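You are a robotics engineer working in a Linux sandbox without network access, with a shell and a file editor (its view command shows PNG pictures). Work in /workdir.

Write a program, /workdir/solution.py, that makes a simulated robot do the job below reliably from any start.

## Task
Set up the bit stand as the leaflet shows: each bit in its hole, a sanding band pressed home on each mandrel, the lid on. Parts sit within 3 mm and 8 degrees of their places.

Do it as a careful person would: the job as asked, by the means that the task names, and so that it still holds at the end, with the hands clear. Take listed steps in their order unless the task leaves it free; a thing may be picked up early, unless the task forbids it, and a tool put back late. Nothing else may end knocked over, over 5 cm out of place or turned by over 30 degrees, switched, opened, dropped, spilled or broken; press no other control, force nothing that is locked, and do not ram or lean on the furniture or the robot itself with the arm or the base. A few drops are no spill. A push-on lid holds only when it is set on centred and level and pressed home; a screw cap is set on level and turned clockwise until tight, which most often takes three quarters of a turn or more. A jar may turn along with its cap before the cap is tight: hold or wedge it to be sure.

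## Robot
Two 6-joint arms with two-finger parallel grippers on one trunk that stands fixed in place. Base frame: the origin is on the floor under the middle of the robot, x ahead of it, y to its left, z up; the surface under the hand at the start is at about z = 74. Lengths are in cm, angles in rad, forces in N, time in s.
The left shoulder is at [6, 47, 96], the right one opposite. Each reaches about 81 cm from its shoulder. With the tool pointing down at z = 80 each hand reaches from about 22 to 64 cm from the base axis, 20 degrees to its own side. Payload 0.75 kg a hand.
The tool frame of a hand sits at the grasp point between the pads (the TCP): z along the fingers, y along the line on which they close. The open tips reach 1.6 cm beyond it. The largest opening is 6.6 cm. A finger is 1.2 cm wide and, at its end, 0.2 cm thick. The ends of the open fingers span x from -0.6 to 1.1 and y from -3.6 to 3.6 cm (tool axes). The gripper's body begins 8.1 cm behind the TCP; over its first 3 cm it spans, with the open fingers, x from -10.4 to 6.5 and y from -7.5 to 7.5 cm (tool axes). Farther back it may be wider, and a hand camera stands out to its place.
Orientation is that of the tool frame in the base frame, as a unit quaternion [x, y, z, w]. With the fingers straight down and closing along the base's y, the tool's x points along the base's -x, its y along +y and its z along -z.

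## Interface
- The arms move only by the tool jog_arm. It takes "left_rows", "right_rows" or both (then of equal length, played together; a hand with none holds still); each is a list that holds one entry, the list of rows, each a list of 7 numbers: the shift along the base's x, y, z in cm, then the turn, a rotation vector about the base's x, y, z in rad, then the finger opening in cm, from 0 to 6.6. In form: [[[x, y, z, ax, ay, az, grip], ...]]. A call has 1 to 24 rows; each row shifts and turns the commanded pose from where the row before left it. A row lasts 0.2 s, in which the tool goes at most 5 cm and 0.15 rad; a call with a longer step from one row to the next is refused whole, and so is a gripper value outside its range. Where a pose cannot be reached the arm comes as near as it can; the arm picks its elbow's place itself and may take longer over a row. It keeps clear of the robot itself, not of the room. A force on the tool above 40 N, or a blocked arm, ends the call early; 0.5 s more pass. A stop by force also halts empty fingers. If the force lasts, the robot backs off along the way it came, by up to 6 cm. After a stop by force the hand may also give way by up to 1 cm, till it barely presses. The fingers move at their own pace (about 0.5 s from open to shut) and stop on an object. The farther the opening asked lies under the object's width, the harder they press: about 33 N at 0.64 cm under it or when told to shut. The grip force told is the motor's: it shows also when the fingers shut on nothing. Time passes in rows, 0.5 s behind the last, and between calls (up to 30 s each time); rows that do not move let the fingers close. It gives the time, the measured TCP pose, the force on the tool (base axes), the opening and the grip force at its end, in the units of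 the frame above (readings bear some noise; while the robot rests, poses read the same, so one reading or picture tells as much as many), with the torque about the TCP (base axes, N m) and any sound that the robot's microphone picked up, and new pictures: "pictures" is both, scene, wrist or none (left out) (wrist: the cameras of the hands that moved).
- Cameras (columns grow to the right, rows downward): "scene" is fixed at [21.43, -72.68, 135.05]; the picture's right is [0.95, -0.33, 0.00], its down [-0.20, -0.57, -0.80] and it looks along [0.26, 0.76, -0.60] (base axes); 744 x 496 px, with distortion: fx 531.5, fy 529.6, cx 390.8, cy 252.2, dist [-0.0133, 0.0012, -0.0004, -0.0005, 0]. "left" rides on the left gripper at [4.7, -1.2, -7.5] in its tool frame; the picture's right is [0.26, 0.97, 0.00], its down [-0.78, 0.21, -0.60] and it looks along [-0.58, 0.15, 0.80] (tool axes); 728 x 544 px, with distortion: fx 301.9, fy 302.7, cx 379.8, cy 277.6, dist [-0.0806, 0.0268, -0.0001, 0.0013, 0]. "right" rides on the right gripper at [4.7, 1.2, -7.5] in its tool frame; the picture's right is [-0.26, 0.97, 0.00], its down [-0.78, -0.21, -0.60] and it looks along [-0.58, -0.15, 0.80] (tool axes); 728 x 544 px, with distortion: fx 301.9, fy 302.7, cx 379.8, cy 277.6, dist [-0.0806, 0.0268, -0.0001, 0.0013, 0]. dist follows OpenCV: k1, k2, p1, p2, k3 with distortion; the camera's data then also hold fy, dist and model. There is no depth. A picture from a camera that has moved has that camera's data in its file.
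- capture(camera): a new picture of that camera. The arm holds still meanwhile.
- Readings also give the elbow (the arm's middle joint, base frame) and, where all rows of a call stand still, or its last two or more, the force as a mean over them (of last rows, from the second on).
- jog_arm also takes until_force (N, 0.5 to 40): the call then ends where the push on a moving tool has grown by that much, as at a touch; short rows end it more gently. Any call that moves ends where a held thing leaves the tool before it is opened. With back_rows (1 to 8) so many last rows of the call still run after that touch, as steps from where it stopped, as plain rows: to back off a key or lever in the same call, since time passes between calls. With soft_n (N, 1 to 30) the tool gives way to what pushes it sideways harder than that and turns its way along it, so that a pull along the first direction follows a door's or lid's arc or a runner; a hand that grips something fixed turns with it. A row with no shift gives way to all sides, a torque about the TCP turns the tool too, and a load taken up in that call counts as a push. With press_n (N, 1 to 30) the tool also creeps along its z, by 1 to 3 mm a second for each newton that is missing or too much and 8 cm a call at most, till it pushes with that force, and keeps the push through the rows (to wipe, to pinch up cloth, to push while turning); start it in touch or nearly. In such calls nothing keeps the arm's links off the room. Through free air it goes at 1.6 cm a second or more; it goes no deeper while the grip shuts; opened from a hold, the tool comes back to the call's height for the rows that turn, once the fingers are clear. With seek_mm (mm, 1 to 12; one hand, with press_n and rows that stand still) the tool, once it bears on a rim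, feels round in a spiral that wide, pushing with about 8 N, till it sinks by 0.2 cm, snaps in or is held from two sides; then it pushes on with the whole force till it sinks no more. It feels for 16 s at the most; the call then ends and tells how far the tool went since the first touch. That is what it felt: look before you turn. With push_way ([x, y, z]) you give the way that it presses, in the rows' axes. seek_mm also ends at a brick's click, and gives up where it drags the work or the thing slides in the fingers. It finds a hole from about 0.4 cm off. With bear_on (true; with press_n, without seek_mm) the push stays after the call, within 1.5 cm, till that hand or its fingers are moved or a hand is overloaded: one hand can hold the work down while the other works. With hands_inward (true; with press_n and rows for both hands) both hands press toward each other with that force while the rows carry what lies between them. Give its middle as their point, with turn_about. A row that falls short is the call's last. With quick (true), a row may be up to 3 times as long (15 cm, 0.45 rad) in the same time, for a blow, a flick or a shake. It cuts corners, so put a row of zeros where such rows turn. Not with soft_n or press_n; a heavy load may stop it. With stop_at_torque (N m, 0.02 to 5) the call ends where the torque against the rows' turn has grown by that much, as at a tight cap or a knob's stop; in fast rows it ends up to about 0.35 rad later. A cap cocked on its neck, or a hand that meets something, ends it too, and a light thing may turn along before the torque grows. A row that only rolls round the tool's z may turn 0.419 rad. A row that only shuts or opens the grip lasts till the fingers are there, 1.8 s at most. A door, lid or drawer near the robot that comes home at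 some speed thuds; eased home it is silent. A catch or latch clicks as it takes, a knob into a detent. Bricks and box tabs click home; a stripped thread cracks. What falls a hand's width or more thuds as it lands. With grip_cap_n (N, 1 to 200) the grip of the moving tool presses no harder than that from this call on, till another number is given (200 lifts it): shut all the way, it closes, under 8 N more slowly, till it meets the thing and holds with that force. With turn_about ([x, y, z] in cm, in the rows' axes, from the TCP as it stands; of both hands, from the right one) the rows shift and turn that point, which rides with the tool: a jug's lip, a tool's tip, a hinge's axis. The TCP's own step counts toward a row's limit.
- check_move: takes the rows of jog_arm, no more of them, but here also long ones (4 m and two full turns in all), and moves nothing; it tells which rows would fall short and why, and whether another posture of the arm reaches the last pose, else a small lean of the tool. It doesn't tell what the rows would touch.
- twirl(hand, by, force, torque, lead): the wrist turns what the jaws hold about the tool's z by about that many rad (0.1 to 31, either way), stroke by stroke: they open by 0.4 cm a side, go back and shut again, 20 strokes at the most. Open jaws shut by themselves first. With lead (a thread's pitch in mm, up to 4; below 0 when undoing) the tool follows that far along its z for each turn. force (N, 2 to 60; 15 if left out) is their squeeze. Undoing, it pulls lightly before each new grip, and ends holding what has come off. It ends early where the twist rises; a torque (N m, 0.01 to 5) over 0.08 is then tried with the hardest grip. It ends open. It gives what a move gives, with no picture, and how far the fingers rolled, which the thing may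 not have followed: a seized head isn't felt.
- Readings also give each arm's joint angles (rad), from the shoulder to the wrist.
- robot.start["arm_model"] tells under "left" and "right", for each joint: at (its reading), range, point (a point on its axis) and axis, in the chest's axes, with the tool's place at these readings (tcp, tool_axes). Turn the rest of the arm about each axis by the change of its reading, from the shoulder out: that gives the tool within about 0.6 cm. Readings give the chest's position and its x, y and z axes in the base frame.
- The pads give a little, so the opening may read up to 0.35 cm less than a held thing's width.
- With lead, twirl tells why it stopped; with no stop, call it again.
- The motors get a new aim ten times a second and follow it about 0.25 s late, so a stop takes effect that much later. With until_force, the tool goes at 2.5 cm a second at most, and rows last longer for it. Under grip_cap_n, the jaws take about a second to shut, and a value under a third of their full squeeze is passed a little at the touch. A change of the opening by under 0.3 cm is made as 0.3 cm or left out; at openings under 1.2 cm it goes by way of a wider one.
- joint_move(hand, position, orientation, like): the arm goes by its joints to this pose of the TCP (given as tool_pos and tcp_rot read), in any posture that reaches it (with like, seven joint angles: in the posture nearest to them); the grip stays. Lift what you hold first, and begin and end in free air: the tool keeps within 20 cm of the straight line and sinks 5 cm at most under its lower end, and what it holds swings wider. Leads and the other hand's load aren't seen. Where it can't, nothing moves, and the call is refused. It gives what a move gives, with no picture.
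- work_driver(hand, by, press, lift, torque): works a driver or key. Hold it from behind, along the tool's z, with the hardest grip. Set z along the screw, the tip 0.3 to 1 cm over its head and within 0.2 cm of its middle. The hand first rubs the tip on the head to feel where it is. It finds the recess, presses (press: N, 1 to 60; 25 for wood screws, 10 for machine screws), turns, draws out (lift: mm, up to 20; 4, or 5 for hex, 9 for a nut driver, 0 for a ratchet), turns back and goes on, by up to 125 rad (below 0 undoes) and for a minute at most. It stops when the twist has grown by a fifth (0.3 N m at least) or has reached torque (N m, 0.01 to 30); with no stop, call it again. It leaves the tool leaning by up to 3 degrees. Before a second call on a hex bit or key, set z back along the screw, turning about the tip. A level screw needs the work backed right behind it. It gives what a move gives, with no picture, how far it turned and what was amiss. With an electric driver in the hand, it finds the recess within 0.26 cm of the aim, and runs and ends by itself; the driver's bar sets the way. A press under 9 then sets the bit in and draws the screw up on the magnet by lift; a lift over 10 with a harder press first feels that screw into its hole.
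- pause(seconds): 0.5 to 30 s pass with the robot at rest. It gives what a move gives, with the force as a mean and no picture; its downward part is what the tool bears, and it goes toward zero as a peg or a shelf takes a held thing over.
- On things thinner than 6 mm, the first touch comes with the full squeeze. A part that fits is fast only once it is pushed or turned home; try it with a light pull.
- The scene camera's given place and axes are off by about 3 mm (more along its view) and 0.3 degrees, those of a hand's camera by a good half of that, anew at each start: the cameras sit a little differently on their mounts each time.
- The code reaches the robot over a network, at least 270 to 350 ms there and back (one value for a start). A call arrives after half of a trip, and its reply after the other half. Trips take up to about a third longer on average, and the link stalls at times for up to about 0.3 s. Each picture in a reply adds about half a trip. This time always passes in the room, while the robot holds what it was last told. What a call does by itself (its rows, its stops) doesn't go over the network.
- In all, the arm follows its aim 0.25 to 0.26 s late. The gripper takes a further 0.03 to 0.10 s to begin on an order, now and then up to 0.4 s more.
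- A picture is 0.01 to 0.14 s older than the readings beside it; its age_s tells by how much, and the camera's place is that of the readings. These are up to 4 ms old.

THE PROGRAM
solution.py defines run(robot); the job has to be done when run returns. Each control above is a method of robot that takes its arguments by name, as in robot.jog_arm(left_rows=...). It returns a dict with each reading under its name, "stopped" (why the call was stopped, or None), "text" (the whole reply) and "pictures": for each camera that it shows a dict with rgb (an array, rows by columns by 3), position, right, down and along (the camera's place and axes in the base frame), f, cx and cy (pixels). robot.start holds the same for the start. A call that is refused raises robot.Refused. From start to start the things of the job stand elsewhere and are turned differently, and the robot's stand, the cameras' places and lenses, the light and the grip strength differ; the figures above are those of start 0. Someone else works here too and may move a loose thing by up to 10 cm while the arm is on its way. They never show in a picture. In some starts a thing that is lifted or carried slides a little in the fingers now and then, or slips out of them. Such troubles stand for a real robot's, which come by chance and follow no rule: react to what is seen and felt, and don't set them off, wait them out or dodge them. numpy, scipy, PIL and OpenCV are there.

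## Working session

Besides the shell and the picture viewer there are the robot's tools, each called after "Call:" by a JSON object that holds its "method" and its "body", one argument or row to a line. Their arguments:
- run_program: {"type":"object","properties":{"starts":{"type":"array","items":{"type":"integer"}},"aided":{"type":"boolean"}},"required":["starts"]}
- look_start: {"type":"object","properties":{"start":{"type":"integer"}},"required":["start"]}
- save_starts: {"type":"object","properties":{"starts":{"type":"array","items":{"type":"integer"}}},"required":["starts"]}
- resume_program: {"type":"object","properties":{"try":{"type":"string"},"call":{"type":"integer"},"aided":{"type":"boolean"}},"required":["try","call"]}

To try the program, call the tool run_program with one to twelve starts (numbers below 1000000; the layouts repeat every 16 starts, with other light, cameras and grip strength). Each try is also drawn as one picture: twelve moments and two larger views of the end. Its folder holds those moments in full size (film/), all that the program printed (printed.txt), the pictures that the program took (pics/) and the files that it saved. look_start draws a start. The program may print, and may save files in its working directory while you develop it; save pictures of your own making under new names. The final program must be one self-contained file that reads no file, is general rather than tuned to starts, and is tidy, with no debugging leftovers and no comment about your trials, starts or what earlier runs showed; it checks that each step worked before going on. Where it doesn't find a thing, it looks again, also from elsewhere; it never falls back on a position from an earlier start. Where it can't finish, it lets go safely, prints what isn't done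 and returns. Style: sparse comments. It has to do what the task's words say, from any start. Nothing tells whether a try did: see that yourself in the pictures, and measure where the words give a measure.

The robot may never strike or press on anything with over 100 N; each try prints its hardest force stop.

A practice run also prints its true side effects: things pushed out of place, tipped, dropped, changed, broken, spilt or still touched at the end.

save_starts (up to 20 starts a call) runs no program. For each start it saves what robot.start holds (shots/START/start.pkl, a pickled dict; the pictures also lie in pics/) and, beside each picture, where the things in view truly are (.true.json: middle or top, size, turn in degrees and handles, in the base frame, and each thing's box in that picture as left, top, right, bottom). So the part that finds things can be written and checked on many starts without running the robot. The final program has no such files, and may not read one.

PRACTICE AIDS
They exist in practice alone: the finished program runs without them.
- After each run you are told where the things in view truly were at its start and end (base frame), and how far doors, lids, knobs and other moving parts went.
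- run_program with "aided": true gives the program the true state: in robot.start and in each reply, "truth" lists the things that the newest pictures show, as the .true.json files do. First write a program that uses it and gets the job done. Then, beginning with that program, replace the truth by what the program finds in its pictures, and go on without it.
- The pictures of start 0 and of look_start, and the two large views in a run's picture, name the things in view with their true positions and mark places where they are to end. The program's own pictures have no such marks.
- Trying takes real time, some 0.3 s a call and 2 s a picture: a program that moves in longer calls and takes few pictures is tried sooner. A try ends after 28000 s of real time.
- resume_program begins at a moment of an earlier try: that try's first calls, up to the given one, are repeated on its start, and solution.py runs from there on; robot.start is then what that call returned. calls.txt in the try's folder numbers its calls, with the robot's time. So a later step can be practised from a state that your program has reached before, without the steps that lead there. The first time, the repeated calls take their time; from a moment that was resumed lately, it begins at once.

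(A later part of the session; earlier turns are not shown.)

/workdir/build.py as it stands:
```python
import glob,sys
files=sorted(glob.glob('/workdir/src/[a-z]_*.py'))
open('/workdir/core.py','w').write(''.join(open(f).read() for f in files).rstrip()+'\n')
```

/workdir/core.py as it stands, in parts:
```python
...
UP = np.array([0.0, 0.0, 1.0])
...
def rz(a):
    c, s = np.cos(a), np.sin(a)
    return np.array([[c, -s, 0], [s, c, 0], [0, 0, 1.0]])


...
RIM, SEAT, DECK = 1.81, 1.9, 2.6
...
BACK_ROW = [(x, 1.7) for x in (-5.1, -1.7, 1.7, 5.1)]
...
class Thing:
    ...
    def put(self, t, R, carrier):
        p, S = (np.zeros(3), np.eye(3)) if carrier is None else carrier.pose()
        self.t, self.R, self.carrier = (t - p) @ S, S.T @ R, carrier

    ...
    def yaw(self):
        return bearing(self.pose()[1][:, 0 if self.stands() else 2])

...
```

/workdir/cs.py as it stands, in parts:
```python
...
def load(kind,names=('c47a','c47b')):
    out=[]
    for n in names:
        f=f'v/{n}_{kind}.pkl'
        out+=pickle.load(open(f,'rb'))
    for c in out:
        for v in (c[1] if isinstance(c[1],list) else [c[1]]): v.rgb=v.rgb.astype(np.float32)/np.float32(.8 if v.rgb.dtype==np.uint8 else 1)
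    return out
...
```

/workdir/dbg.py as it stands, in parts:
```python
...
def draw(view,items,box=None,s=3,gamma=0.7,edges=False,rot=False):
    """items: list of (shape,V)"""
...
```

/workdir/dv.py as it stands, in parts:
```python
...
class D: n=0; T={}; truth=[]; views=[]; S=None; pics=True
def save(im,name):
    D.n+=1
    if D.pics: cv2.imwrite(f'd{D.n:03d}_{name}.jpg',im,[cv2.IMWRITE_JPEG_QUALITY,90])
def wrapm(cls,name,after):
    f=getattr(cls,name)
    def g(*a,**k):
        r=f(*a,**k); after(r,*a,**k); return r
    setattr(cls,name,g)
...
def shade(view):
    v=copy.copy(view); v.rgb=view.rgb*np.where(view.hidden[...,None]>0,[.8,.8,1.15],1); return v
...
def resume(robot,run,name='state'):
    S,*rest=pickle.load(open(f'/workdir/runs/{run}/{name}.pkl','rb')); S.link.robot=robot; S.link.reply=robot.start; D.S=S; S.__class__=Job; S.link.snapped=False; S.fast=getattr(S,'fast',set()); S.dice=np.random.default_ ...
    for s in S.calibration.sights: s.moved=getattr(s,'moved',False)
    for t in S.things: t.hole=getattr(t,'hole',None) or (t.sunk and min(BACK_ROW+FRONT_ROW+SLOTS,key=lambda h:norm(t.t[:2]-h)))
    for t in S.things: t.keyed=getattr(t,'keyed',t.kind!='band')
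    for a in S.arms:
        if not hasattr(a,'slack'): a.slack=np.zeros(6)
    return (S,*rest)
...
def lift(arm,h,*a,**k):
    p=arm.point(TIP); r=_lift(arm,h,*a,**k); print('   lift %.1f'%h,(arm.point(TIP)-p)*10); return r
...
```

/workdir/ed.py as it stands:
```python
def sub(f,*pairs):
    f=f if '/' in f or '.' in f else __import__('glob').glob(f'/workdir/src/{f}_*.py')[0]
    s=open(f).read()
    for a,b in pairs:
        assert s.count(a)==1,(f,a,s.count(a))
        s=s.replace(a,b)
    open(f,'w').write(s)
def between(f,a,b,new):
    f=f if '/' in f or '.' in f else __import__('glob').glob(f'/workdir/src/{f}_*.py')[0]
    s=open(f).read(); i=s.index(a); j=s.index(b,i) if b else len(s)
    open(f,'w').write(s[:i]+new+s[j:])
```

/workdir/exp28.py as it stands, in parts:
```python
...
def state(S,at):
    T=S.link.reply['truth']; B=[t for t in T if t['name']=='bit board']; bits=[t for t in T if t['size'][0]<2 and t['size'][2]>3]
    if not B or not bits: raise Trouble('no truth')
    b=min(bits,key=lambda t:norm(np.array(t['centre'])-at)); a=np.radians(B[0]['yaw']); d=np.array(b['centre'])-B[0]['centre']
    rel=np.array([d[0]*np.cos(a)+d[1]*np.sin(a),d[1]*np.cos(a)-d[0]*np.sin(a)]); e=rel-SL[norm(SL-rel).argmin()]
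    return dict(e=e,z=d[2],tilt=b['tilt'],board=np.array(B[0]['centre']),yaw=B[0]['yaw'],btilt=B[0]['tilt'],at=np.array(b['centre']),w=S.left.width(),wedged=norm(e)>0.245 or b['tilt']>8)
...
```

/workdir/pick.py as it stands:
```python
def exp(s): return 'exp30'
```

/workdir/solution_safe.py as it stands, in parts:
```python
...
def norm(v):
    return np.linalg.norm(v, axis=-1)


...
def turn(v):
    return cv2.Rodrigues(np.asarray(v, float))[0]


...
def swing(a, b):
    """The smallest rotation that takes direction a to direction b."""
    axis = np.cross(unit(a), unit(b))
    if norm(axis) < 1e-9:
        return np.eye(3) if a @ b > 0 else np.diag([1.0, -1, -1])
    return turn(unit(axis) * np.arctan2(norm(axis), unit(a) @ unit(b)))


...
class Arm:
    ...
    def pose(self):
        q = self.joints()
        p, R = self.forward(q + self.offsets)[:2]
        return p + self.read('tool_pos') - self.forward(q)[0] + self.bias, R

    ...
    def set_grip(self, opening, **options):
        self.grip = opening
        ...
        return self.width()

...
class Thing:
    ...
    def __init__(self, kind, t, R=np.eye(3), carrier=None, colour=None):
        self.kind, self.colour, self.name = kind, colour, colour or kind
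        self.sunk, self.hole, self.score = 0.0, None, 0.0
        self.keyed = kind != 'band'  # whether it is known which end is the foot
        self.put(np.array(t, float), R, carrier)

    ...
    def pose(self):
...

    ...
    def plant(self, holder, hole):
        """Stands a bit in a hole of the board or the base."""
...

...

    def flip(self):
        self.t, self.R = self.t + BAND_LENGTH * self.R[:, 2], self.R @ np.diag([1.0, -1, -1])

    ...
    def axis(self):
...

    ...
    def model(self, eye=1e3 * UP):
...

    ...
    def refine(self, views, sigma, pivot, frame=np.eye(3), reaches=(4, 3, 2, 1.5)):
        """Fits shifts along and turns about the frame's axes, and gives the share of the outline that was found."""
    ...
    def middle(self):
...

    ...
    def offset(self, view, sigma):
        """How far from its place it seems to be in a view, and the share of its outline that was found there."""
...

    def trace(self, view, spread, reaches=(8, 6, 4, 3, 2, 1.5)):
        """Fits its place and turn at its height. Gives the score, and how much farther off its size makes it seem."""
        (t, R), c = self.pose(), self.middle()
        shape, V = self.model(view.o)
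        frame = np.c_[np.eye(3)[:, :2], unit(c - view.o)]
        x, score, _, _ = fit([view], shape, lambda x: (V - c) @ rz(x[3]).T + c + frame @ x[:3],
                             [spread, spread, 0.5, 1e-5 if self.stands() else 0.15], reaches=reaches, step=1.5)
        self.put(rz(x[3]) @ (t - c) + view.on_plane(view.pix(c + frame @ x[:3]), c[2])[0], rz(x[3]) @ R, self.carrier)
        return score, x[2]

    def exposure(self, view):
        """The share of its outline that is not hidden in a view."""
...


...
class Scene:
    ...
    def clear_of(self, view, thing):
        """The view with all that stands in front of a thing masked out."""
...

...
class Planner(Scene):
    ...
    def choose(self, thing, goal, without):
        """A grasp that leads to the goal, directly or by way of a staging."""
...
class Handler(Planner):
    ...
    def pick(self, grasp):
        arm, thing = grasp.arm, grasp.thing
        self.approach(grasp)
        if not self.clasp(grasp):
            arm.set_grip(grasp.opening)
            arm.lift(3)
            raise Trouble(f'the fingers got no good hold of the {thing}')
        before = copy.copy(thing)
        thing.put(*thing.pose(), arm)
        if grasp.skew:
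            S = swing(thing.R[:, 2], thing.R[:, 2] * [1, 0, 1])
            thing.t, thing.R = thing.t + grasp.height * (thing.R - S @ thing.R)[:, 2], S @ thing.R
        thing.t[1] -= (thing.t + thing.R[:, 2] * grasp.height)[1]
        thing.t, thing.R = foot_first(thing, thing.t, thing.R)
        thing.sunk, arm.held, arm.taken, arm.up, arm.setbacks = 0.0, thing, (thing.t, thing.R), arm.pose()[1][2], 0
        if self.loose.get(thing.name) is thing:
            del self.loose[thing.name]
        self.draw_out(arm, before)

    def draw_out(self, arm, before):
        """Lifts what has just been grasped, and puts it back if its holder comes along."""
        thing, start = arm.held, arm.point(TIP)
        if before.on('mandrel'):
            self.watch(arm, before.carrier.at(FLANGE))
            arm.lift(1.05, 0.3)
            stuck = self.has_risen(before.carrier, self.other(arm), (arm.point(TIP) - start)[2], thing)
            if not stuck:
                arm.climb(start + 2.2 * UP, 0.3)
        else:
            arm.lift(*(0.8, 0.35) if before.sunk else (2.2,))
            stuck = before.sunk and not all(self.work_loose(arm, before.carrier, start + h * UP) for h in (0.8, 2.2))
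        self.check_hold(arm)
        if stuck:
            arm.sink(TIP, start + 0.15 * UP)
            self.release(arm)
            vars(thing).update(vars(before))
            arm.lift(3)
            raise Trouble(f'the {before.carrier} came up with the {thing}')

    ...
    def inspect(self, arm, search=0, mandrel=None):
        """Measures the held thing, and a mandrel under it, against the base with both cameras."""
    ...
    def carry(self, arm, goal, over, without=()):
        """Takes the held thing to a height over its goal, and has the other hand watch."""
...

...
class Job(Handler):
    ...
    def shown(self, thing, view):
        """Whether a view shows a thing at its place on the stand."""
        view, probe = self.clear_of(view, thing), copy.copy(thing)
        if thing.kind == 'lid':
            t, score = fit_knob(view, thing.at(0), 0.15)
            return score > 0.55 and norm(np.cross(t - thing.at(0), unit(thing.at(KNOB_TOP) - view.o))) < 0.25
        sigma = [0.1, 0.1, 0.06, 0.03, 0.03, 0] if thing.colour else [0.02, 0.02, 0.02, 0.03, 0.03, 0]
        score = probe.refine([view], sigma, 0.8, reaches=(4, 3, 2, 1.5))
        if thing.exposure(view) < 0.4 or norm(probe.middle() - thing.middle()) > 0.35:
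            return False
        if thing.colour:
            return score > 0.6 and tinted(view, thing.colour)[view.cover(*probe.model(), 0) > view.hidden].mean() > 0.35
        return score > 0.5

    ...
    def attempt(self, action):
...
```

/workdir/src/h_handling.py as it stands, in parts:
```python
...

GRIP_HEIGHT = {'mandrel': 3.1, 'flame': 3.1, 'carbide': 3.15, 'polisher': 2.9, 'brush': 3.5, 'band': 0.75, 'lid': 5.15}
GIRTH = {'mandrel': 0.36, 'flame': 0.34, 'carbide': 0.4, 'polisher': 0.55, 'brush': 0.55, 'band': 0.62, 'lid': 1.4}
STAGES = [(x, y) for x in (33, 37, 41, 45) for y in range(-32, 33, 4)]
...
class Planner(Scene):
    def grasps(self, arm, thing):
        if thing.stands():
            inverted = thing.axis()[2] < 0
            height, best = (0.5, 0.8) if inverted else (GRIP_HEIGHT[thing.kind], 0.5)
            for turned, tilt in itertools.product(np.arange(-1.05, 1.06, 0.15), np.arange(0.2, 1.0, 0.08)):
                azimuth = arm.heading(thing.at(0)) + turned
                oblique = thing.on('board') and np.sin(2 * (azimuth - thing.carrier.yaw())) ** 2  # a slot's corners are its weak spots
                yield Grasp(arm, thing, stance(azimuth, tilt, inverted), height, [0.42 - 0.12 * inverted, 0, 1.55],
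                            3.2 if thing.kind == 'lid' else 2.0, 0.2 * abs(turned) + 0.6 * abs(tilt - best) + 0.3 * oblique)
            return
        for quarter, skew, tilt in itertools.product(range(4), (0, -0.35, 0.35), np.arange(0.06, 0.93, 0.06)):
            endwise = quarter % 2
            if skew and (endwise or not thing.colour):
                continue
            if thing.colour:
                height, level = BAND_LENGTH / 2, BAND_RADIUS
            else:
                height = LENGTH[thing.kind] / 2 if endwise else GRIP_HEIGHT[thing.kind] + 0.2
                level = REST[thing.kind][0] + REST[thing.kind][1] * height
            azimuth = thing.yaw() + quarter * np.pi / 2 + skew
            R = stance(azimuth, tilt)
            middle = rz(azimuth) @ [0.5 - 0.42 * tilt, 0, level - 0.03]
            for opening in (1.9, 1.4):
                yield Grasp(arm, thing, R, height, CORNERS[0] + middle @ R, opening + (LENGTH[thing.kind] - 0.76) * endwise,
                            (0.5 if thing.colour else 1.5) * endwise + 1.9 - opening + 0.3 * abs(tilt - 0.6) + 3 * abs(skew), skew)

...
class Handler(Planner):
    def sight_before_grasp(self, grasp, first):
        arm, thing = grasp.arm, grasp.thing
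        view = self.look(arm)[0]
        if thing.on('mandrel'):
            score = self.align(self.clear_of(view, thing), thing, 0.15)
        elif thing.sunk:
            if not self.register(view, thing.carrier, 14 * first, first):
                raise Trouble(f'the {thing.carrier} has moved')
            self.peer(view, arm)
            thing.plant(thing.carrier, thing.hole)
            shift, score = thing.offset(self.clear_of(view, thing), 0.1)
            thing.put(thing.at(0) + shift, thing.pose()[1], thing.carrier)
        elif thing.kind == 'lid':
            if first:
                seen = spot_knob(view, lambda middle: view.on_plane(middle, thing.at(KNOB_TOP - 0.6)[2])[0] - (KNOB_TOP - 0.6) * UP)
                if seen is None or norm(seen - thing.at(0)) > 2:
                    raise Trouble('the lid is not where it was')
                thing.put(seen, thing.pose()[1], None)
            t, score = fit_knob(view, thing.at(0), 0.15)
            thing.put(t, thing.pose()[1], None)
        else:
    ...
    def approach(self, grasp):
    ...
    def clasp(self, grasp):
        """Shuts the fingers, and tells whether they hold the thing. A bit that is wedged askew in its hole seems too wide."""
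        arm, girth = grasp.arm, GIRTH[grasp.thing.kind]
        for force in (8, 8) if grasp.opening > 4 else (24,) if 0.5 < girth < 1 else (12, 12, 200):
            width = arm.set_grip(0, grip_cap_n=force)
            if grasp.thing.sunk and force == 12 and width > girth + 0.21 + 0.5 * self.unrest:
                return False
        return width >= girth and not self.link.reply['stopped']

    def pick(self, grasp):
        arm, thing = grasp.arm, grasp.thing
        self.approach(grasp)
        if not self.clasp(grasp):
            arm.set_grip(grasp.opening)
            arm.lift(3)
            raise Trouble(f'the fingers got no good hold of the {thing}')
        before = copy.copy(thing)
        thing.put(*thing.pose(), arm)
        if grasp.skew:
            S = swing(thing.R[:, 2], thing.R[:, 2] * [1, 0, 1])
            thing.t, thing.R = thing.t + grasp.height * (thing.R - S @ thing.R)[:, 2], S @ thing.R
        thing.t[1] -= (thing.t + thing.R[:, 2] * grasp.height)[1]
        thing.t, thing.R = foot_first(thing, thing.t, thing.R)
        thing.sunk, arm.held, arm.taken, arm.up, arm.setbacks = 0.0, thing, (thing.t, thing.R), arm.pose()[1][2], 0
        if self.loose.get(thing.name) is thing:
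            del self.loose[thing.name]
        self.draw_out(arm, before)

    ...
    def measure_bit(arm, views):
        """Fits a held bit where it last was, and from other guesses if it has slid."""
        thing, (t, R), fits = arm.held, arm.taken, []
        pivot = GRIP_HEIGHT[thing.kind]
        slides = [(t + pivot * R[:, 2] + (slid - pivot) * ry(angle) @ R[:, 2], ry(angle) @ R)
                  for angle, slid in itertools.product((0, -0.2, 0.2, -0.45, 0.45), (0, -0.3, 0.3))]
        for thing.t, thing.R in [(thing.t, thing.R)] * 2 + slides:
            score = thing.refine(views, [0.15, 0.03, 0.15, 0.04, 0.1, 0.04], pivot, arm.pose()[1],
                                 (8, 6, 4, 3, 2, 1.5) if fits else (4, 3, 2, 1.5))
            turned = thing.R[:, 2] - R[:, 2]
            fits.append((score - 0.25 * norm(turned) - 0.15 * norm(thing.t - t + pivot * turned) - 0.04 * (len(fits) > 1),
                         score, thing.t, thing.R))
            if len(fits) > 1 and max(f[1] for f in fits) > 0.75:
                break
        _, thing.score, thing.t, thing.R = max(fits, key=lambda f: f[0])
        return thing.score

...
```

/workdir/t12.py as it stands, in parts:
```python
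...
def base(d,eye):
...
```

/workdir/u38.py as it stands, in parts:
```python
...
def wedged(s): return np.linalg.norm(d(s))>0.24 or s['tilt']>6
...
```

```bash
cd /workdir && ls runs | tail -30 | tr '\n' ' '; for f in u40.py u41.py u42.py u43.py; do echo "## $f"; cat $f; done
```

```text
065_start91 065_start92 066_start0 066_start1 066_start10 066_start11 066_start2 066_start3 066_start4 066_start5 066_start6 066_start7 066_start8 066_start9 067_start0 067_start1 067_start10 067_start11 067_start3 067_start5 067_start6 067_start9 068_start0 068_start1 068_start11 068_start5 068_start6 068_start9 069_start1 zz_replay ## u40.py
import pickle,glob,sys,numpy as np
np.set_printoptions(precision=2,suppress=True,linewidth=200)
from core import GRIP_HEIGHT
A=[]
for f in sorted(glob.glob(f'runs/{sys.argv[1]}_start*/bench.pkl')):
    for r in pickle.load(open(f,'rb')):
        R=r['R']; h=R[:,2]*[1,1,0]; h/=np.linalg.norm(h); F=np.c_[h,np.cross([0,0,1],h),[0,0,1]]
        r['run']=f[5:-10]; r['d1']=(r['m']['at']-r['a']['at'])@F; r['d2']=(r['b']['at']-r['m']['at'])@F; r['T']=np.arccos(-R[2,2])
        r['ang']=45-abs((np.degrees(np.arctan2(R[1,1],R[0,1]))-r['a']['yaw'])%90-45); r['H']=r['h']-GRIP_HEIGHT[r['kind']]
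        r['e1']=abs(r['d1'][0])>0.4 or r['m']['w']<0.25; r['e2']=not r['e1'] and (abs(r['d2'][0])>0.4 or r['b']['w']<0.25); r['e']=r['e1'] or r['e2']; r['W']=r['s']['wedged']; r['S']=r.get('stays',0)>0
        A.append(r)
def show(tag,B):
    if B: print(f"{tag}: {len(B)} e1 {sum(r['e1'] for r in B)} e2 {sum(r['e2'] for r in B)} ({100*np.mean([r['e'] for r in B]):.0f}%) fwd {sum(r['e'] and r['d1'][0]+r['d2'][0]>0.3 for r in B)} back {sum(r['e'] and r['d1'][0]+r['d2'][0]<-0.3 for r in B)} wedged {sum(r['W'] for r in B)} stays {sum(r['S'] for r in B)} dead {sum(r.get('stays',0)>2 for r in B)}")
if __name__=='__main__':
    show('all',A)
    for key in ('kind','first','second','dh','x'):
        for v in sorted({r[key] for r in A}): show(f'{key}={v}',[r for r in A if r[key]==v])
    for lo in (0.4,0.64): show(f'T {lo}',[r for r in A if lo<=r['T']<lo+0.24])
    for lo in range(0,45,9): show(f'ang {lo}',[r for r in A if lo<=r['ang']<lo+9])
    for k in ('mandrel','flame','carbide'):
        print(k,'rows H, cols cross x',np.arange(-.1,.9,.2))
        for lo in np.arange(-0.7,0.7,0.2):
            print('  %.1f'%lo,' '.join('%3d/%-3d'%(sum(r['e'] for r in B),len(B)) for x in np.arange(-.1,.9,.2) for B in [[r for r in A if r['kind']==k and lo<=r['H']<lo+.2 and x<=r['cross'][0]<x+.2]]))
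## u41.py
from u40 import *
A=[r for r in A if abs(r['cross'][1])<0.4 and -0.1<r['cross'][0]<0.85 and abs(r['H'])<0.75]
print(len(A))
for lo in np.arange(0.5,1.1,0.08): show('T %.2f'%lo,[r for r in A if lo<=r['T']<lo+0.08])
for n in range(8): show(f'n {n}',[r for r in A if r['n']==n])
def logit(X,y,names):
    X=np.c_[np.ones(len(y)),X]; w=np.zeros(X.shape[1])
    for _ in range(30):
        p=1/(1+np.exp(-X@w)); H=X.T@(X*(p*(1-p))[:,None])+1e-3*np.eye(len(w)); w+=np.linalg.solve(H,X.T@(y-p)-1e-3*w)
    print(' '.join(f'{n} {a:.2f}({a/s:.1f})' for n,a,s in zip(['c']+names,w,np.sqrt(np.diag(np.linalg.inv(H))))))
F={'T':lambda r:r['T']-.7,'H':lambda r:r['H'],'H2':lambda r:r['H']**2,'x':lambda r:r['cross'][0]-.42,'x2':lambda r:(r['cross'][0]-.42)**2,'|y|':lambda r:abs(r['cross'][1]),'ang':lambda r:r['ang']/45,'roll':lambda r:abs(r['R'][2,1]),'lean':lambda r:r['a']['tilt']/3,
   'near12':lambda r:r['first']=='near12','near4':lambda r:r['first']=='near4','step':lambda r:r['first']=='step','s24':lambda r:r['second']==24,'flame':lambda r:r['kind']=='flame','carb':lambda r:r['kind']=='carbide'}
X=np.array([[f(r) for f in F.values()] for r in A],float)
for key in ('e','W','S'): print(key,end=': '); logit(X,np.array([r[key] for r in A],float),list(F))
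print('roll',np.percentile([r['R'][2,1] for r in A],[5,25,50,75,95]))
for lo in np.arange(-.7,.7,.2): show('H %.1f'%lo,[r for r in A if lo<=r['H']<lo+.2])
B=[r for r in A if r['W']]; print('wedged w/o event',sum(not r['e'] for r in B),len(B))
for r in B:
    if r['S']: print(r['kind'][:4],r['first'],r['second'],'T%.2f H%.2f x%.2f y%.2f a%.0f'%(r['T'],r['H'],*r['cross'][:2],r['ang']),r['d1'],r['d2'],r['m']['w'],r['b']['w'],[int(r[k]['wedged']) for k in 'ambs'],r['s']['e'],r['s']['tilt'],r['stays'])
## u42.py
from u40 import *
import dev
from scipy.spatial.transform import Rotation as Ro
A=[r for r in A if abs(r['cross'][1])<0.4 and -0.1<r['cross'][0]<0.85 and abs(r['H'])<0.75]
E=[-.4,-.2,-.15,-.11,-.08,-.05,-.025,0,.025,.05,.08,.11,.15,.2,.4]
for lo,hi in zip(E,E[1:]): show('roll %.3f'%lo,[r for r in A if lo<=r['R'][2,1]<hi])
first={}
for r in A: first.setdefault((r['run'],r['visit']),r)
print('first closings: roll',np.percentile([abs(r['R'][2,1]) for r in first.values()],[10,50,75,90,98]).round(3)); show('first',list(first.values()))
B=pickle.load(open('/tmp/A.pkl','rb'))
## u43.py
import pickle,glob,sys,os,numpy as np,dev,core
from core import *
np.set_printoptions(precision=2,suppress=True,linewidth=200)
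out=[]
for d in sorted(sum((glob.glob(f'runs/{t}_start*') for t in sys.argv[1:]),[])):
    if not os.path.exists(d+'/log.pkl') or not os.path.getsize(d+'/log.pkl'): continue
    try: L=pickle.load(open(d+'/log.pkl','rb')); C=[pickle.load(open(f,'rb')) for f in sorted(glob.glob(d+'/s[0-9]*.pkl')) if os.path.getsize(f)]
    except Exception as e: print('skip',d,e); continue
    if not C: continue
    last=-9
    for k,(n,kw,r,_) in enumerate(L):
        if 'grip_cap_n' not in kw: continue
        side='left' if 'left_rows' in kw else 'right'
        if k-last>1:
            S=min(C,key=lambda c:abs(c[-1]-k))[0]; arm=getattr(S,side); S.link.reply=L[k-1][2]; p,R=arm.pose(); tip=p+R@TIP
            T=[t for t in L[k-1][2]['truth'] if t['size'][0]<2]; b=min(T,key=lambda t:norm(np.array(t['centre'])-tip))
            kind='lid' if tip[2]>78.9 and norm(np.array(b['centre'])-tip)>2 else 'bit' if b['size'][2]>3 and b['tilt']<30 and 'sanding' not in b['name'] and tip[1]>15 else 'lying' if 60<b['tilt']<120 else 'other'
            rec=dict(run=d[5:],k=k,kind=kind,name=b['name'],roll=R[2,1],T=np.arccos(-R[2,2]),stop=False,ws=[],F=0,z=tip[2],cap=kw['grip_cap_n']); out.append(rec)
        last=k; rec['stop']|=bool(r['stopped']); rec['ws'].append(r[side+'_grip_width']); rec['F']=max(rec['F'],norm(np.array(r[side+'_contact_force'])))
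for kind in ('bit','lying','other','lid'):
    B=[r for r in out if r['kind']==kind]
    if B: print(kind,len(B),'roll',np.percentile([abs(r['roll']) for r in B],[10,50,75,90,98]).round(3),'T',np.percentile([r['T'] for r in B],[10,50,90]),'F',np.percentile([r['F'] for r in B],[50,90,98]))
for r in out:
    if r['stop'] or r['kind']=='bit' and (r['ws'][-1]<0.36 or r['ws'][0]>0.62 and r['cap']==12): print(r['run'],r['k'],r['kind'],r['name'][:14],'roll %.3f T %.2f z %.2f'%(r['roll'],r['T'],r['z']),r['stop'],r['ws'],r['cap'])
```

```bash
cd /workdir && python u41.py 066 | head -34; python u40.py 066 | tail -25
```

```text
1994
T 0.50: 25 e1 0 e2 1 (4%) fwd 1 back 0 wedged 0 stays 0 dead 0
T 0.58: 168 e1 4 e2 3 (4%) fwd 5 back 2 wedged 1 stays 0 dead 0
T 0.66: 299 e1 6 e2 6 (4%) fwd 5 back 5 wedged 3 stays 2 dead 2
T 0.74: 768 e1 28 e2 8 (5%) fwd 28 back 3 wedged 11 stays 7 dead 5
T 0.82: 592 e1 59 e2 13 (12%) fwd 59 back 5 wedged 22 stays 9 dead 5
T 0.90: 127 e1 12 e2 8 (16%) fwd 15 back 2 wedged 1 stays 1 dead 0
T 0.98: 15 e1 2 e2 0 (13%) fwd 1 back 0 wedged 0 stays 0 dead 0
n 0: 266 e1 11 e2 4 (6%) fwd 11 back 1 wedged 2 stays 0 dead 0
n 1: 271 e1 10 e2 5 (6%) fwd 11 back 3 wedged 4 stays 2 dead 1
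n 2: 248 e1 18 e2 5 (9%) fwd 15 back 5 wedged 8 stays 4 dead 3
n 3: 265 e1 22 e2 5 (10%) fwd 19 back 4 wedged 6 stays 4 dead 2
n 4: 239 e1 16 e2 5 (9%) fwd 17 back 1 wedged 5 stays 3 dead 2
n 5: 243 e1 13 e2 10 (9%) fwd 20 back 0 wedged 6 stays 2 dead 1
n 6: 231 e1 13 e2 2 (6%) fwd 14 back 1 wedged 5 stays 3 dead 2
n 7: 231 e1 8 e2 3 (5%) fwd 7 back 2 wedged 2 stays 1 dead 1
e: c -6.07(-13.1) T 3.13(2.2) H 1.68(6.1) H2 1.05(1.3) x -1.03(-1.9) x2 1.10(0.6) |y| -2.90(-2.1) ang 1.27(3.3) roll 11.88(8.2) lean 0.53(3.0) near12 -0.48(-1.6) near4 0.21(0.9) step 0.15(0.6) s24 -0.02(-0.1) flame 1.06(4.7) carb 1.00(3.8)
W: c -6.07(-7.9) T 1.56(0.6) H 1.95(3.2) H2 -1.84(-1.1) x -2.17(-1.7) x2 -1.76(-0.4) |y| -3.07(-1.2) ang 1.01(1.5) roll 9.82(4.0) lean 0.44(1.4) near12 -1.09(-2.2) near4 -0.88(-1.9) step -0.94(-2.0) s24 0.85(2.3) flame 0.20(0.5) carb 0.44(0.9)
S: c -8.22(-7.5) T 1.80(0.5) H 1.98(2.1) H2 -1.66(-0.7) x -2.60(-1.4) x2 0.48(0.1) |y| 1.61(0.5) ang 1.77(1.9) roll 6.86(1.9) lean 1.03(2.5) near12 -0.59(-0.9) near4 -0.80(-1.2) step -0.64(-1.0) s24 0.76(1.5) flame 0.88(1.5) carb 0.31(0.4)
roll [-0.22 -0.12 -0.03  0.09  0.2 ]
H -0.7: 181 e1 8 e2 2 (6%) fwd 6 back 2 wedged 1 stays 1 dead 1
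H -0.5: 380 e1 9 e2 2 (3%) fwd 7 back 2 wedged 1 stays 0 dead 0
H -0.3: 362 e1 12 e2 7 (5%) fwd 15 back 1 wedged 8 stays 2 dead 1
H -0.1: 276 e1 18 e2 2 (7%) fwd 18 back 1 wedged 4 stays 3 dead 3
H 0.1: 332 e1 25 e2 7 (10%) fwd 28 back 4 wedged 11 stays 6 dead 3
H 0.3: 332 e1 25 e2 15 (12%) fwd 31 back 5 wedged 9 stays 5 dead 3
H 0.5: 115 e1 12 e2 4 (14%) fwd 7 back 2 wedged 4 stays 2 dead 1
wedged w/o event 7 38
flam step 24 T0.86 H-0.13 x0.13 y0.16 a4 [0.38 0.34 0.  ] [0. 0. 0.] 0.28 0.16 [0, 1, 1, 1] [0.14 0.27] 0 3
mand near4 200 T0.84 H0.45 x0.41 y0.02 a32 [ 0.8  -0.03  0.  ] [0. 0. 0.] 0.0 0.0 [1, 1, 1, 1] [0.18 0.25] 2 1
carb step 200 T0.80 H0.03 x0.15 y-0.17 a33 [0.12 0.57 0.  ] [ 0.14  0.01 -0.1 ] 0.14 0.0 [0, 1, 1, 1] [0.2  0.21] 20 3
flam cap12 200 T0.78 H-0.66 x0.37 y-0.25 a39 [ 0.36 -0.17  0.  ] [0. 0. 0.] 0.0 0.0 [1, 1, 1, 1] [0.09 0.36] 1 3
carb cap12 24 T0.69 H0.47 x0.06 y-0.06 a25 [0.07 0.07 0.1 ] [ 0.5  -0.05 -0.2 ] 0.53 0.0 [0, 0, 1, 1] [ 0.19 -0.15] 17 3
flam cap12 24 T0.94 H0.16 x0.49 y-0.01 a16 [0.36 0.48 0.  ] [ 0.36 -0.02  0.  ] 0.49 0.0 [0, 0, 0, 1] [-0.18  0.17] 3 1
ang 36: 174 e1 21 e2 4 (14%) fwd 20 back 2 wedged 5 stays 4 dead 3
mandrel rows H, cols cross x [-0.1  0.1  0.3  0.5  0.7]
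  -0.7   0/2     0/24    1/49    0/16    0/8  
  -0.5   1/24    1/68    2/61    0/43    1/15 
  -0.3   3/29    3/41    2/61    0/45    0/4  
  -0.1   1/24    4/38    0/26    1/39    0/6  
  0.1   7/43    3/42    5/66    2/42    1/10 
  0.3   4/34    6/70    6/55    4/46    1/8  
  0.5   1/18    5/28    1/18    1/10    0/0  
flame rows H, cols cross x [-0.1  0.1  0.3  0.5  0.7]
  -0.7   2/2     4/17    2/21    0/10    0/4  
  -0.5   2/8     0/29    0/35    0/21    1/5  
  -0.3   0/13    2/30    4/25    2/26    0/0  
  -0.1   0/17    2/20    3/23    1/13    0/1  
  0.1   0/9     0/13    3/19    4/22    0/4  
  0.3   2/6     1/13    1/11    6/21    0/4  
  0.5   1/3     3/3     1/1     2/8     0/0  
carbide rows H, cols cross x [-0.1  0.1  0.3  0.5  0.7]
  -0.7   0/1     0/4     0/11    1/10    0/3  
  -0.5   1/10    2/24    0/37    0/6     0/1  
  -0.3   1/13    1/32    1/27    1/18    0/1  
  -0.1   1/9     7/17    0/16    0/22    1/8  
  0.1   0/8     3/19    1/13    1/15    2/8  
  0.3   3/13    4/28    1/15    1/8     0/0  
  0.5   0/6     1/9     1/10    0/2     0/0  
```

```bash
cd /workdir && cp -r src old/src_1025 && python - <<'EOF'
from ed import sub, between
sub('h',
("""GRIP_HEIGHT = {'mandrel': 3.1, 'flame': 3.1, 'carbide': 3.15, 'polisher': 2.9, 'brush': 3.5, 'band': 0.75, 'lid': 5.15}
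""","""GRIP_HEIGHT = {'mandrel': 3.1, 'flame': 2.9, 'carbide': 2.9, 'polisher': 2.9, 'brush': 3.5, 'band': 0.75, 'lid': 5.15}
BELLY = {'mandrel': 3.3, 'flame': 3.3, 'carbide': 3.35, 'polisher': 3.1, 'brush': 3.7}
"""),
("else GRIP_HEIGHT[thing.kind] + 0.2","else BELLY[thing.kind]"),
("        pivot = GRIP_HEIGHT[thing.kind]\n","        pivot = BELLY[thing.kind] - 0.2\n"),
("""            height, best = (0.5, 0.8) if inverted else (GRIP_HEIGHT[thing.kind], 0.5)
""","""            height, best = (0.5, 0.8) if inverted else (2.1, 0.1) if thing.wedged() else (GRIP_HEIGHT[thing.kind], 0.5)
"""),
("""            thing.plant(thing.carrier, thing.hole)
            shift, score = thing.offset(self.clear_of(view, thing), 0.1)
            thing.put(thing.at(0) + shift, thing.pose()[1], thing.carrier)
""","""            score = thing.pinpoint(self.clear_of(view, thing))
"""),
("""        arm, girth = grasp.arm, GIRTH[grasp.thing.kind]
""","""        arm, girth = grasp.arm, GIRTH[grasp.thing.kind]
        if grasp.thing.wedged():
            return arm.set_grip(0, grip_cap_n=200) > 0.2 and not arm.shift(2.5 * UP, step=1.0)
"""),
("""        self.approach(grasp)
        if not self.clasp(grasp):
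""","""        self.approach(grasp)
        if not self.clasp(grasp):
"""),
)
EOF
grep -n "def pick" -A45 src/h_handling.py | head -5
```

```text
252:    def pick(self, grasp):
253-        arm, thing = grasp.arm, grasp.thing
254-        self.approach(grasp)
255-        if not self.clasp(grasp):
256-            arm.set_grip(grasp.opening)
```

```bash
cd /workdir && python - <<'EOF'
from ed import sub, between
sub('h',
("""        if grasp.thing.wedged():
            return arm.set_grip(0, grip_cap_n=200) > 0.2 and not arm.shift(2.5 * UP, step=1.0)
""","""        if grasp.thing.wedged():
            return arm.set_grip(0, grip_cap_n=200) > 0.2
"""),
("""        self.approach(grasp)
        if not self.clasp(grasp):
""","""        self.approach(grasp)
        holds, wedged = self.clasp(grasp), thing.wedged()
        thing.tugs += bool(thing.sunk)
        if not holds:
"""),
("        if grasp.skew:\n            S = swing(thing.R[:, 2]","        if grasp.skew or thing.tugs > 1:\n            S = swing(thing.R[:, 2]"),
("""        self.draw_out(arm, before)

    def draw_out(self, arm, before):""","""        self.draw_out(arm, before, wedged)
        thing.tugs = 0

    def draw_out(self, arm, before, briskly):"""),
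("""            arm.lift(*(0.8, 0.35) if before.sunk else (2.2,))
""","""            if briskly:
                arm.shift(3 * UP, step=1.1)
            else:
                arm.lift(*(0.8, 0.35) if before.sunk else (2.2,))
"""),
)
sub('e',
("        self.sunk, self.hole, self.score = 0.0, None, 0.0\n","        self.sunk, self.hole, self.score, self.tugs = 0.0, None, 0.0, 0\n"),
("    def flip(self):","""    def wedged(self):
        \"\"\"Whether it has resisted in its hole, and so is next to be taken deep in the fingers.\"\"\"
        return self.sunk and self.tugs % 3 == 2

    def flip(self):"""),
("    def trace(self, view, spread,","""    def pinpoint(self, view):
        \"\"\"Fits a bit in its hole. Once it has been tugged at, it may lean there.\"\"\"
        self.plant(self.carrier, self.hole)
        (t, R), mouth = self.pose(), self.at(self.sunk)
        shift, score = self.offset(view, 0.1)
        fits = [(score + 0.05, score, t + shift, R)]
        for way in np.arange(8) * np.pi / 4 if self.tugs else ():
            S = turn(0.28 * rz(self.carrier.yaw() + way)[:, 0])
            self.put(mouth + S @ (t - mouth), S, self.carrier)
            score = self.refine([view], [0.08, 0.08, 0.06, 0.05, 0.05, 0], self.sunk, reaches=(6, 4, 3, 2, 1.5))
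            fits.append((score, score, *self.pose()))
        _, score, t, R = max(fits, key=lambda f: f[0])
        self.put(t, R, self.carrier)
        return score

    def trace(self, view, spread,"""),
)
sub('i',
("""        sigma = [0.1, 0.1, 0.06, 0.03, 0.03, 0] if thing.colour""","""        if thing.tugs:
            return thing.exposure(view) > 0.4 and probe.pinpoint(view) > 0.55 and norm(probe.middle() - thing.middle()) < 0.9
        sigma = [0.1, 0.1, 0.06, 0.03, 0.03, 0] if thing.colour"""))
EOF
python build.py
cat > exp31.py <<'EOF'
from dv import *
from exp28 import state, rows
import os,json
def hook(S,arm,cur,robot):
    def tell(tag):
        try: s=state(S,cur['at'])
        except Trouble: return
        cur['at']=s['at']; p,R=arm.pose(); print(f"T {tag} w{s['w']} e{s['e']} z{s['z']:.1f} t{s['tilt']} B{s['board']} {s['yaw']:.0f} {s['btilt']} in{(s['at']-p)@R} t{S.link.reply['time_s']:.0f}",'STOP' if S.link.reply['stopped'] else '')
    for name in ('set_grip','lift','rock','climb'): wrapm(Arm,name,lambda r,*a,name=name,**k:tell(name))
    def pp(r,th,view):
        s=state(S,cur['at']); d=rz(np.radians(s['yaw']))@np.r_[s['e'],0]
        print('P pinpoint %.2f'%r,'axis',th.axis()[:2],'off',th.at(2.05)[:2]-th.carrier.at(th.hole,0)[:2],'true',d[:2],s['tilt'],'#%d'%(D.n+1))
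        save(dbg.draw(shade(view),[th.model(view.o)],80,2.5,rot=True),'pin')
    wrapm(Thing,'pinpoint',pp)
    return tell
def run(robot):
    st=os.getcwd().split('start')[-1]; cfg=json.load(open('/workdir/cfg.json'))
    S,bit,at,_=resume(robot,'068_start'+st,cfg.get(st,'w0')); arm=S.left; cur=dict(at=at); tell=hook(S,arm,cur,robot); tell('start')
    for t in S.things: t.tugs=0
    bit.tugs=cfg.get('tugs',1); goal=S.base.at(BACK_ROW[1],DECK-1.2)
    def act():
        if bit.carrier is arm: return
        if not bit.sunk: print('T LOST'); return
        S.wanted=bit; print('T --- tugs',bit.tugs); S.pick(S.choose(bit,goal,())); tell('picked')
    try: S.attempt(act)
    except Trouble as t: print('T GAVE UP',t)
    print('T RESULT',bit.carrier is arm)
    if bit.carrier is arm:
        S.carry(arm,goal,3.7); print('T inspect',S.inspect(arm,12)); tell('end')
EOF
echo '{"tugs":1}' > cfg.json; echo "def exp(s): return 'exp31'" > pick.py; grep -n "def resume" -A3 dv.py | head -3
```

```text
79:def resume(robot,run,name='state'):
80-    S,*rest=pickle.load(open(f'/workdir/runs/{run}/{name}.pkl','rb')); S.link.robot=robot; S.link.reply=robot.start; D.S=S; S.__class__=Job; S.link.snapped=False; S.fast=getattr(S,'fast',set()); S.dice=np.random.default_rng(0); S.unrest=0.0; S.checked=getattr(S,'checked',set(S.done.values()))
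81-    for s in S.calibration.sights: s.moved=getattr(s,'moved',False)
```

Call:
{"method": "resume_program", "body": {
  "try": "068_start1",
  "call": 212,
  "aided": true
}}

```text
start 1: the program ran to its end; ended at 601 s after 91 calls; force stops 0; side effects: none; picture: runs/070_start1/film.png
truly, at the start (base frame, cm): bit stand base middle [45.7, 3.4, 75.3], turned 119.0 degrees; ceramic flame bit middle [52.6, 30.5, 77.1], turned -84.0 degrees; carbide barrel bit middle [47.8, 37.2, 77.0], turned -84.0 degrees; silicone polisher bit middle [48.9, 26.5, 77.2], turned -84.0 degrees; nylon brush bit middle [52.1, 34.1, 77.1], turned -84.0 degrees; band mandrel middle [48.2, 33.6, 77.0], turned -84.0 degrees; band mandrel middle [48.6, 30.1, 77.0], turned -84.0 degrees; band mandrel middle [51.8, 37.6, 77.0], turned -84.0 degrees; band mandrel middle [53.0, 26.9, 77.0], turned -84.0 degrees; bit stand lid middle [53.6, -24.8, 77.7], turned 75.0 degrees; brown sanding band middle [57.4, -7.3, 74.4], turned 48.0 degrees; yellow sanding band middle [45.9, -9.4, 74.4], turned 26.0 degrees; pink sanding band middle [33.9, -7.6, 74.4], turned -2.0 degrees; blue sanding band middle [30.9, -34.2, 74.4], turned -70.0 degrees; band board middle [51.0, -21.8, 74.6], turned -90.0 degrees; bit board middle [50.4, 32.1, 75.2], turned -84.0 degrees
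truly, at the end (base frame, cm): bit stand base middle [45.7, 3.4, 75.3], turned 119.0 degrees; ceramic flame bit middle [54.2, 31.0, 77.1], turned -83.0 degrees; carbide barrel bit middle [48.6, 37.1, 77.0], turned -70.0 degrees; silicone polisher bit middle [51.5, 26.5, 77.2], turned -23.0 degrees; nylon brush bit middle [53.4, 34.6, 77.1], turned -52.0 degrees; band mandrel middle [49.5, 33.4, 77.0], turned -84.0 degrees; band mandrel middle [50.4, 30.0, 77.0], turned -60.0 degrees; band mandrel middle [52.3, 37.9, 77.0], turned 166.0 degrees; band mandrel middle [55.2, 27.6, 77.0], turned -47.0 degrees; bit stand lid middle [53.6, -24.8, 77.7], turned 75.0 degrees; brown sanding band middle [57.4, -7.3, 74.4], turned 48.0 degrees; yellow sanding band middle [45.9, -9.4, 74.4], turned 26.0 degrees; pink sanding band middle [33.9, -7.6, 74.4], turned -2.0 degrees; blue sanding band middle [30.9, -34.2, 74.4], turned -70.0 degrees; bit board middle [51.9, 32.2, 75.2], turned -74.0 degrees; band board middle [51.0, -21.8, 74.6], turned -90.0 degrees
```

Call:
{"method": "resume_program", "body": {
  "try": "068_start0",
  "call": 497,
  "aided": true
}}

```text
start 0: the program ran to its end; ended at 1138 s after 212 calls; force stops 0; side effects: fb barrel is still touched; picture: runs/071_start0/film.png
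truly, at the start (base frame, cm): bit stand base middle [51.6, 4.8, 75.3], turned 120.0 degrees; ceramic flame bit middle [51.1, 24.9, 77.1], turned -92.0 degrees; carbide barrel bit middle [47.3, 32.2, 77.0], turned -92.0 degrees; silicone polisher bit middle [46.9, 21.5, 77.2], turned -92.0 degrees; nylon brush bit middle [51.1, 28.5, 77.1], turned -92.0 degrees; band mandrel middle [47.2, 28.6, 77.0], turned -92.0 degrees; band mandrel middle [47.1, 25.0, 77.0], turned -92.0 degrees; band mandrel middle [51.3, 32.1, 77.0], turned -92.0 degrees; band mandrel middle [50.9, 21.3, 77.0], turned -92.0 degrees; bit stand lid middle [49.9, -31.1, 77.7], turned -84.0 degrees; brown sanding band middle [47.4, -9.2, 74.4], turned -19.0 degrees; yellow sanding band middle [56.0, -18.5, 74.4], turned 22.0 degrees; pink sanding band middle [39.5, -38.1, 75.2], turned 148.0 degrees; blue sanding band middle [63.1, -10.9, 74.4], turned -5.0 degrees; bit board middle [49.1, 26.8, 75.2], turned -92.0 degrees; band board middle [46.9, -31.4, 74.6], turned -84.0 degrees
truly, at the end (base frame, cm): bit stand base middle [51.6, 4.8, 75.3], turned 120.0 degrees; ceramic flame bit middle [46.5, 27.6, 77.1], turned -68.0 degrees; carbide barrel bit middle [51.2, 2.7, 81.0], turned -166.0 degrees; band mandrel middle [42.7, 28.8, 77.0], turned 123.0 degrees; band mandrel middle [45.5, 24.2, 77.0], turned 144.0 degrees; bit stand lid middle [46.9, -31.4, 77.7], turned -84.0 degrees; brown sanding band middle [47.4, -9.2, 74.4], turned -19.0 degrees; yellow sanding band middle [56.0, -18.5, 74.4], turned 22.0 degrees; pink sanding band middle [39.5, -38.1, 75.2], turned 148.0 degrees; blue sanding band middle [63.1, -10.9, 74.4], turned -5.0 degrees; bit stand leaflet middle [76.1,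 -3.7, 87.3], turned -89.0 degrees; band board middle [46.9, -31.4, 74.6], turned -84.0 degrees; bit board middle [45.1, 29.9, 75.2], turned -106.0 degrees
```

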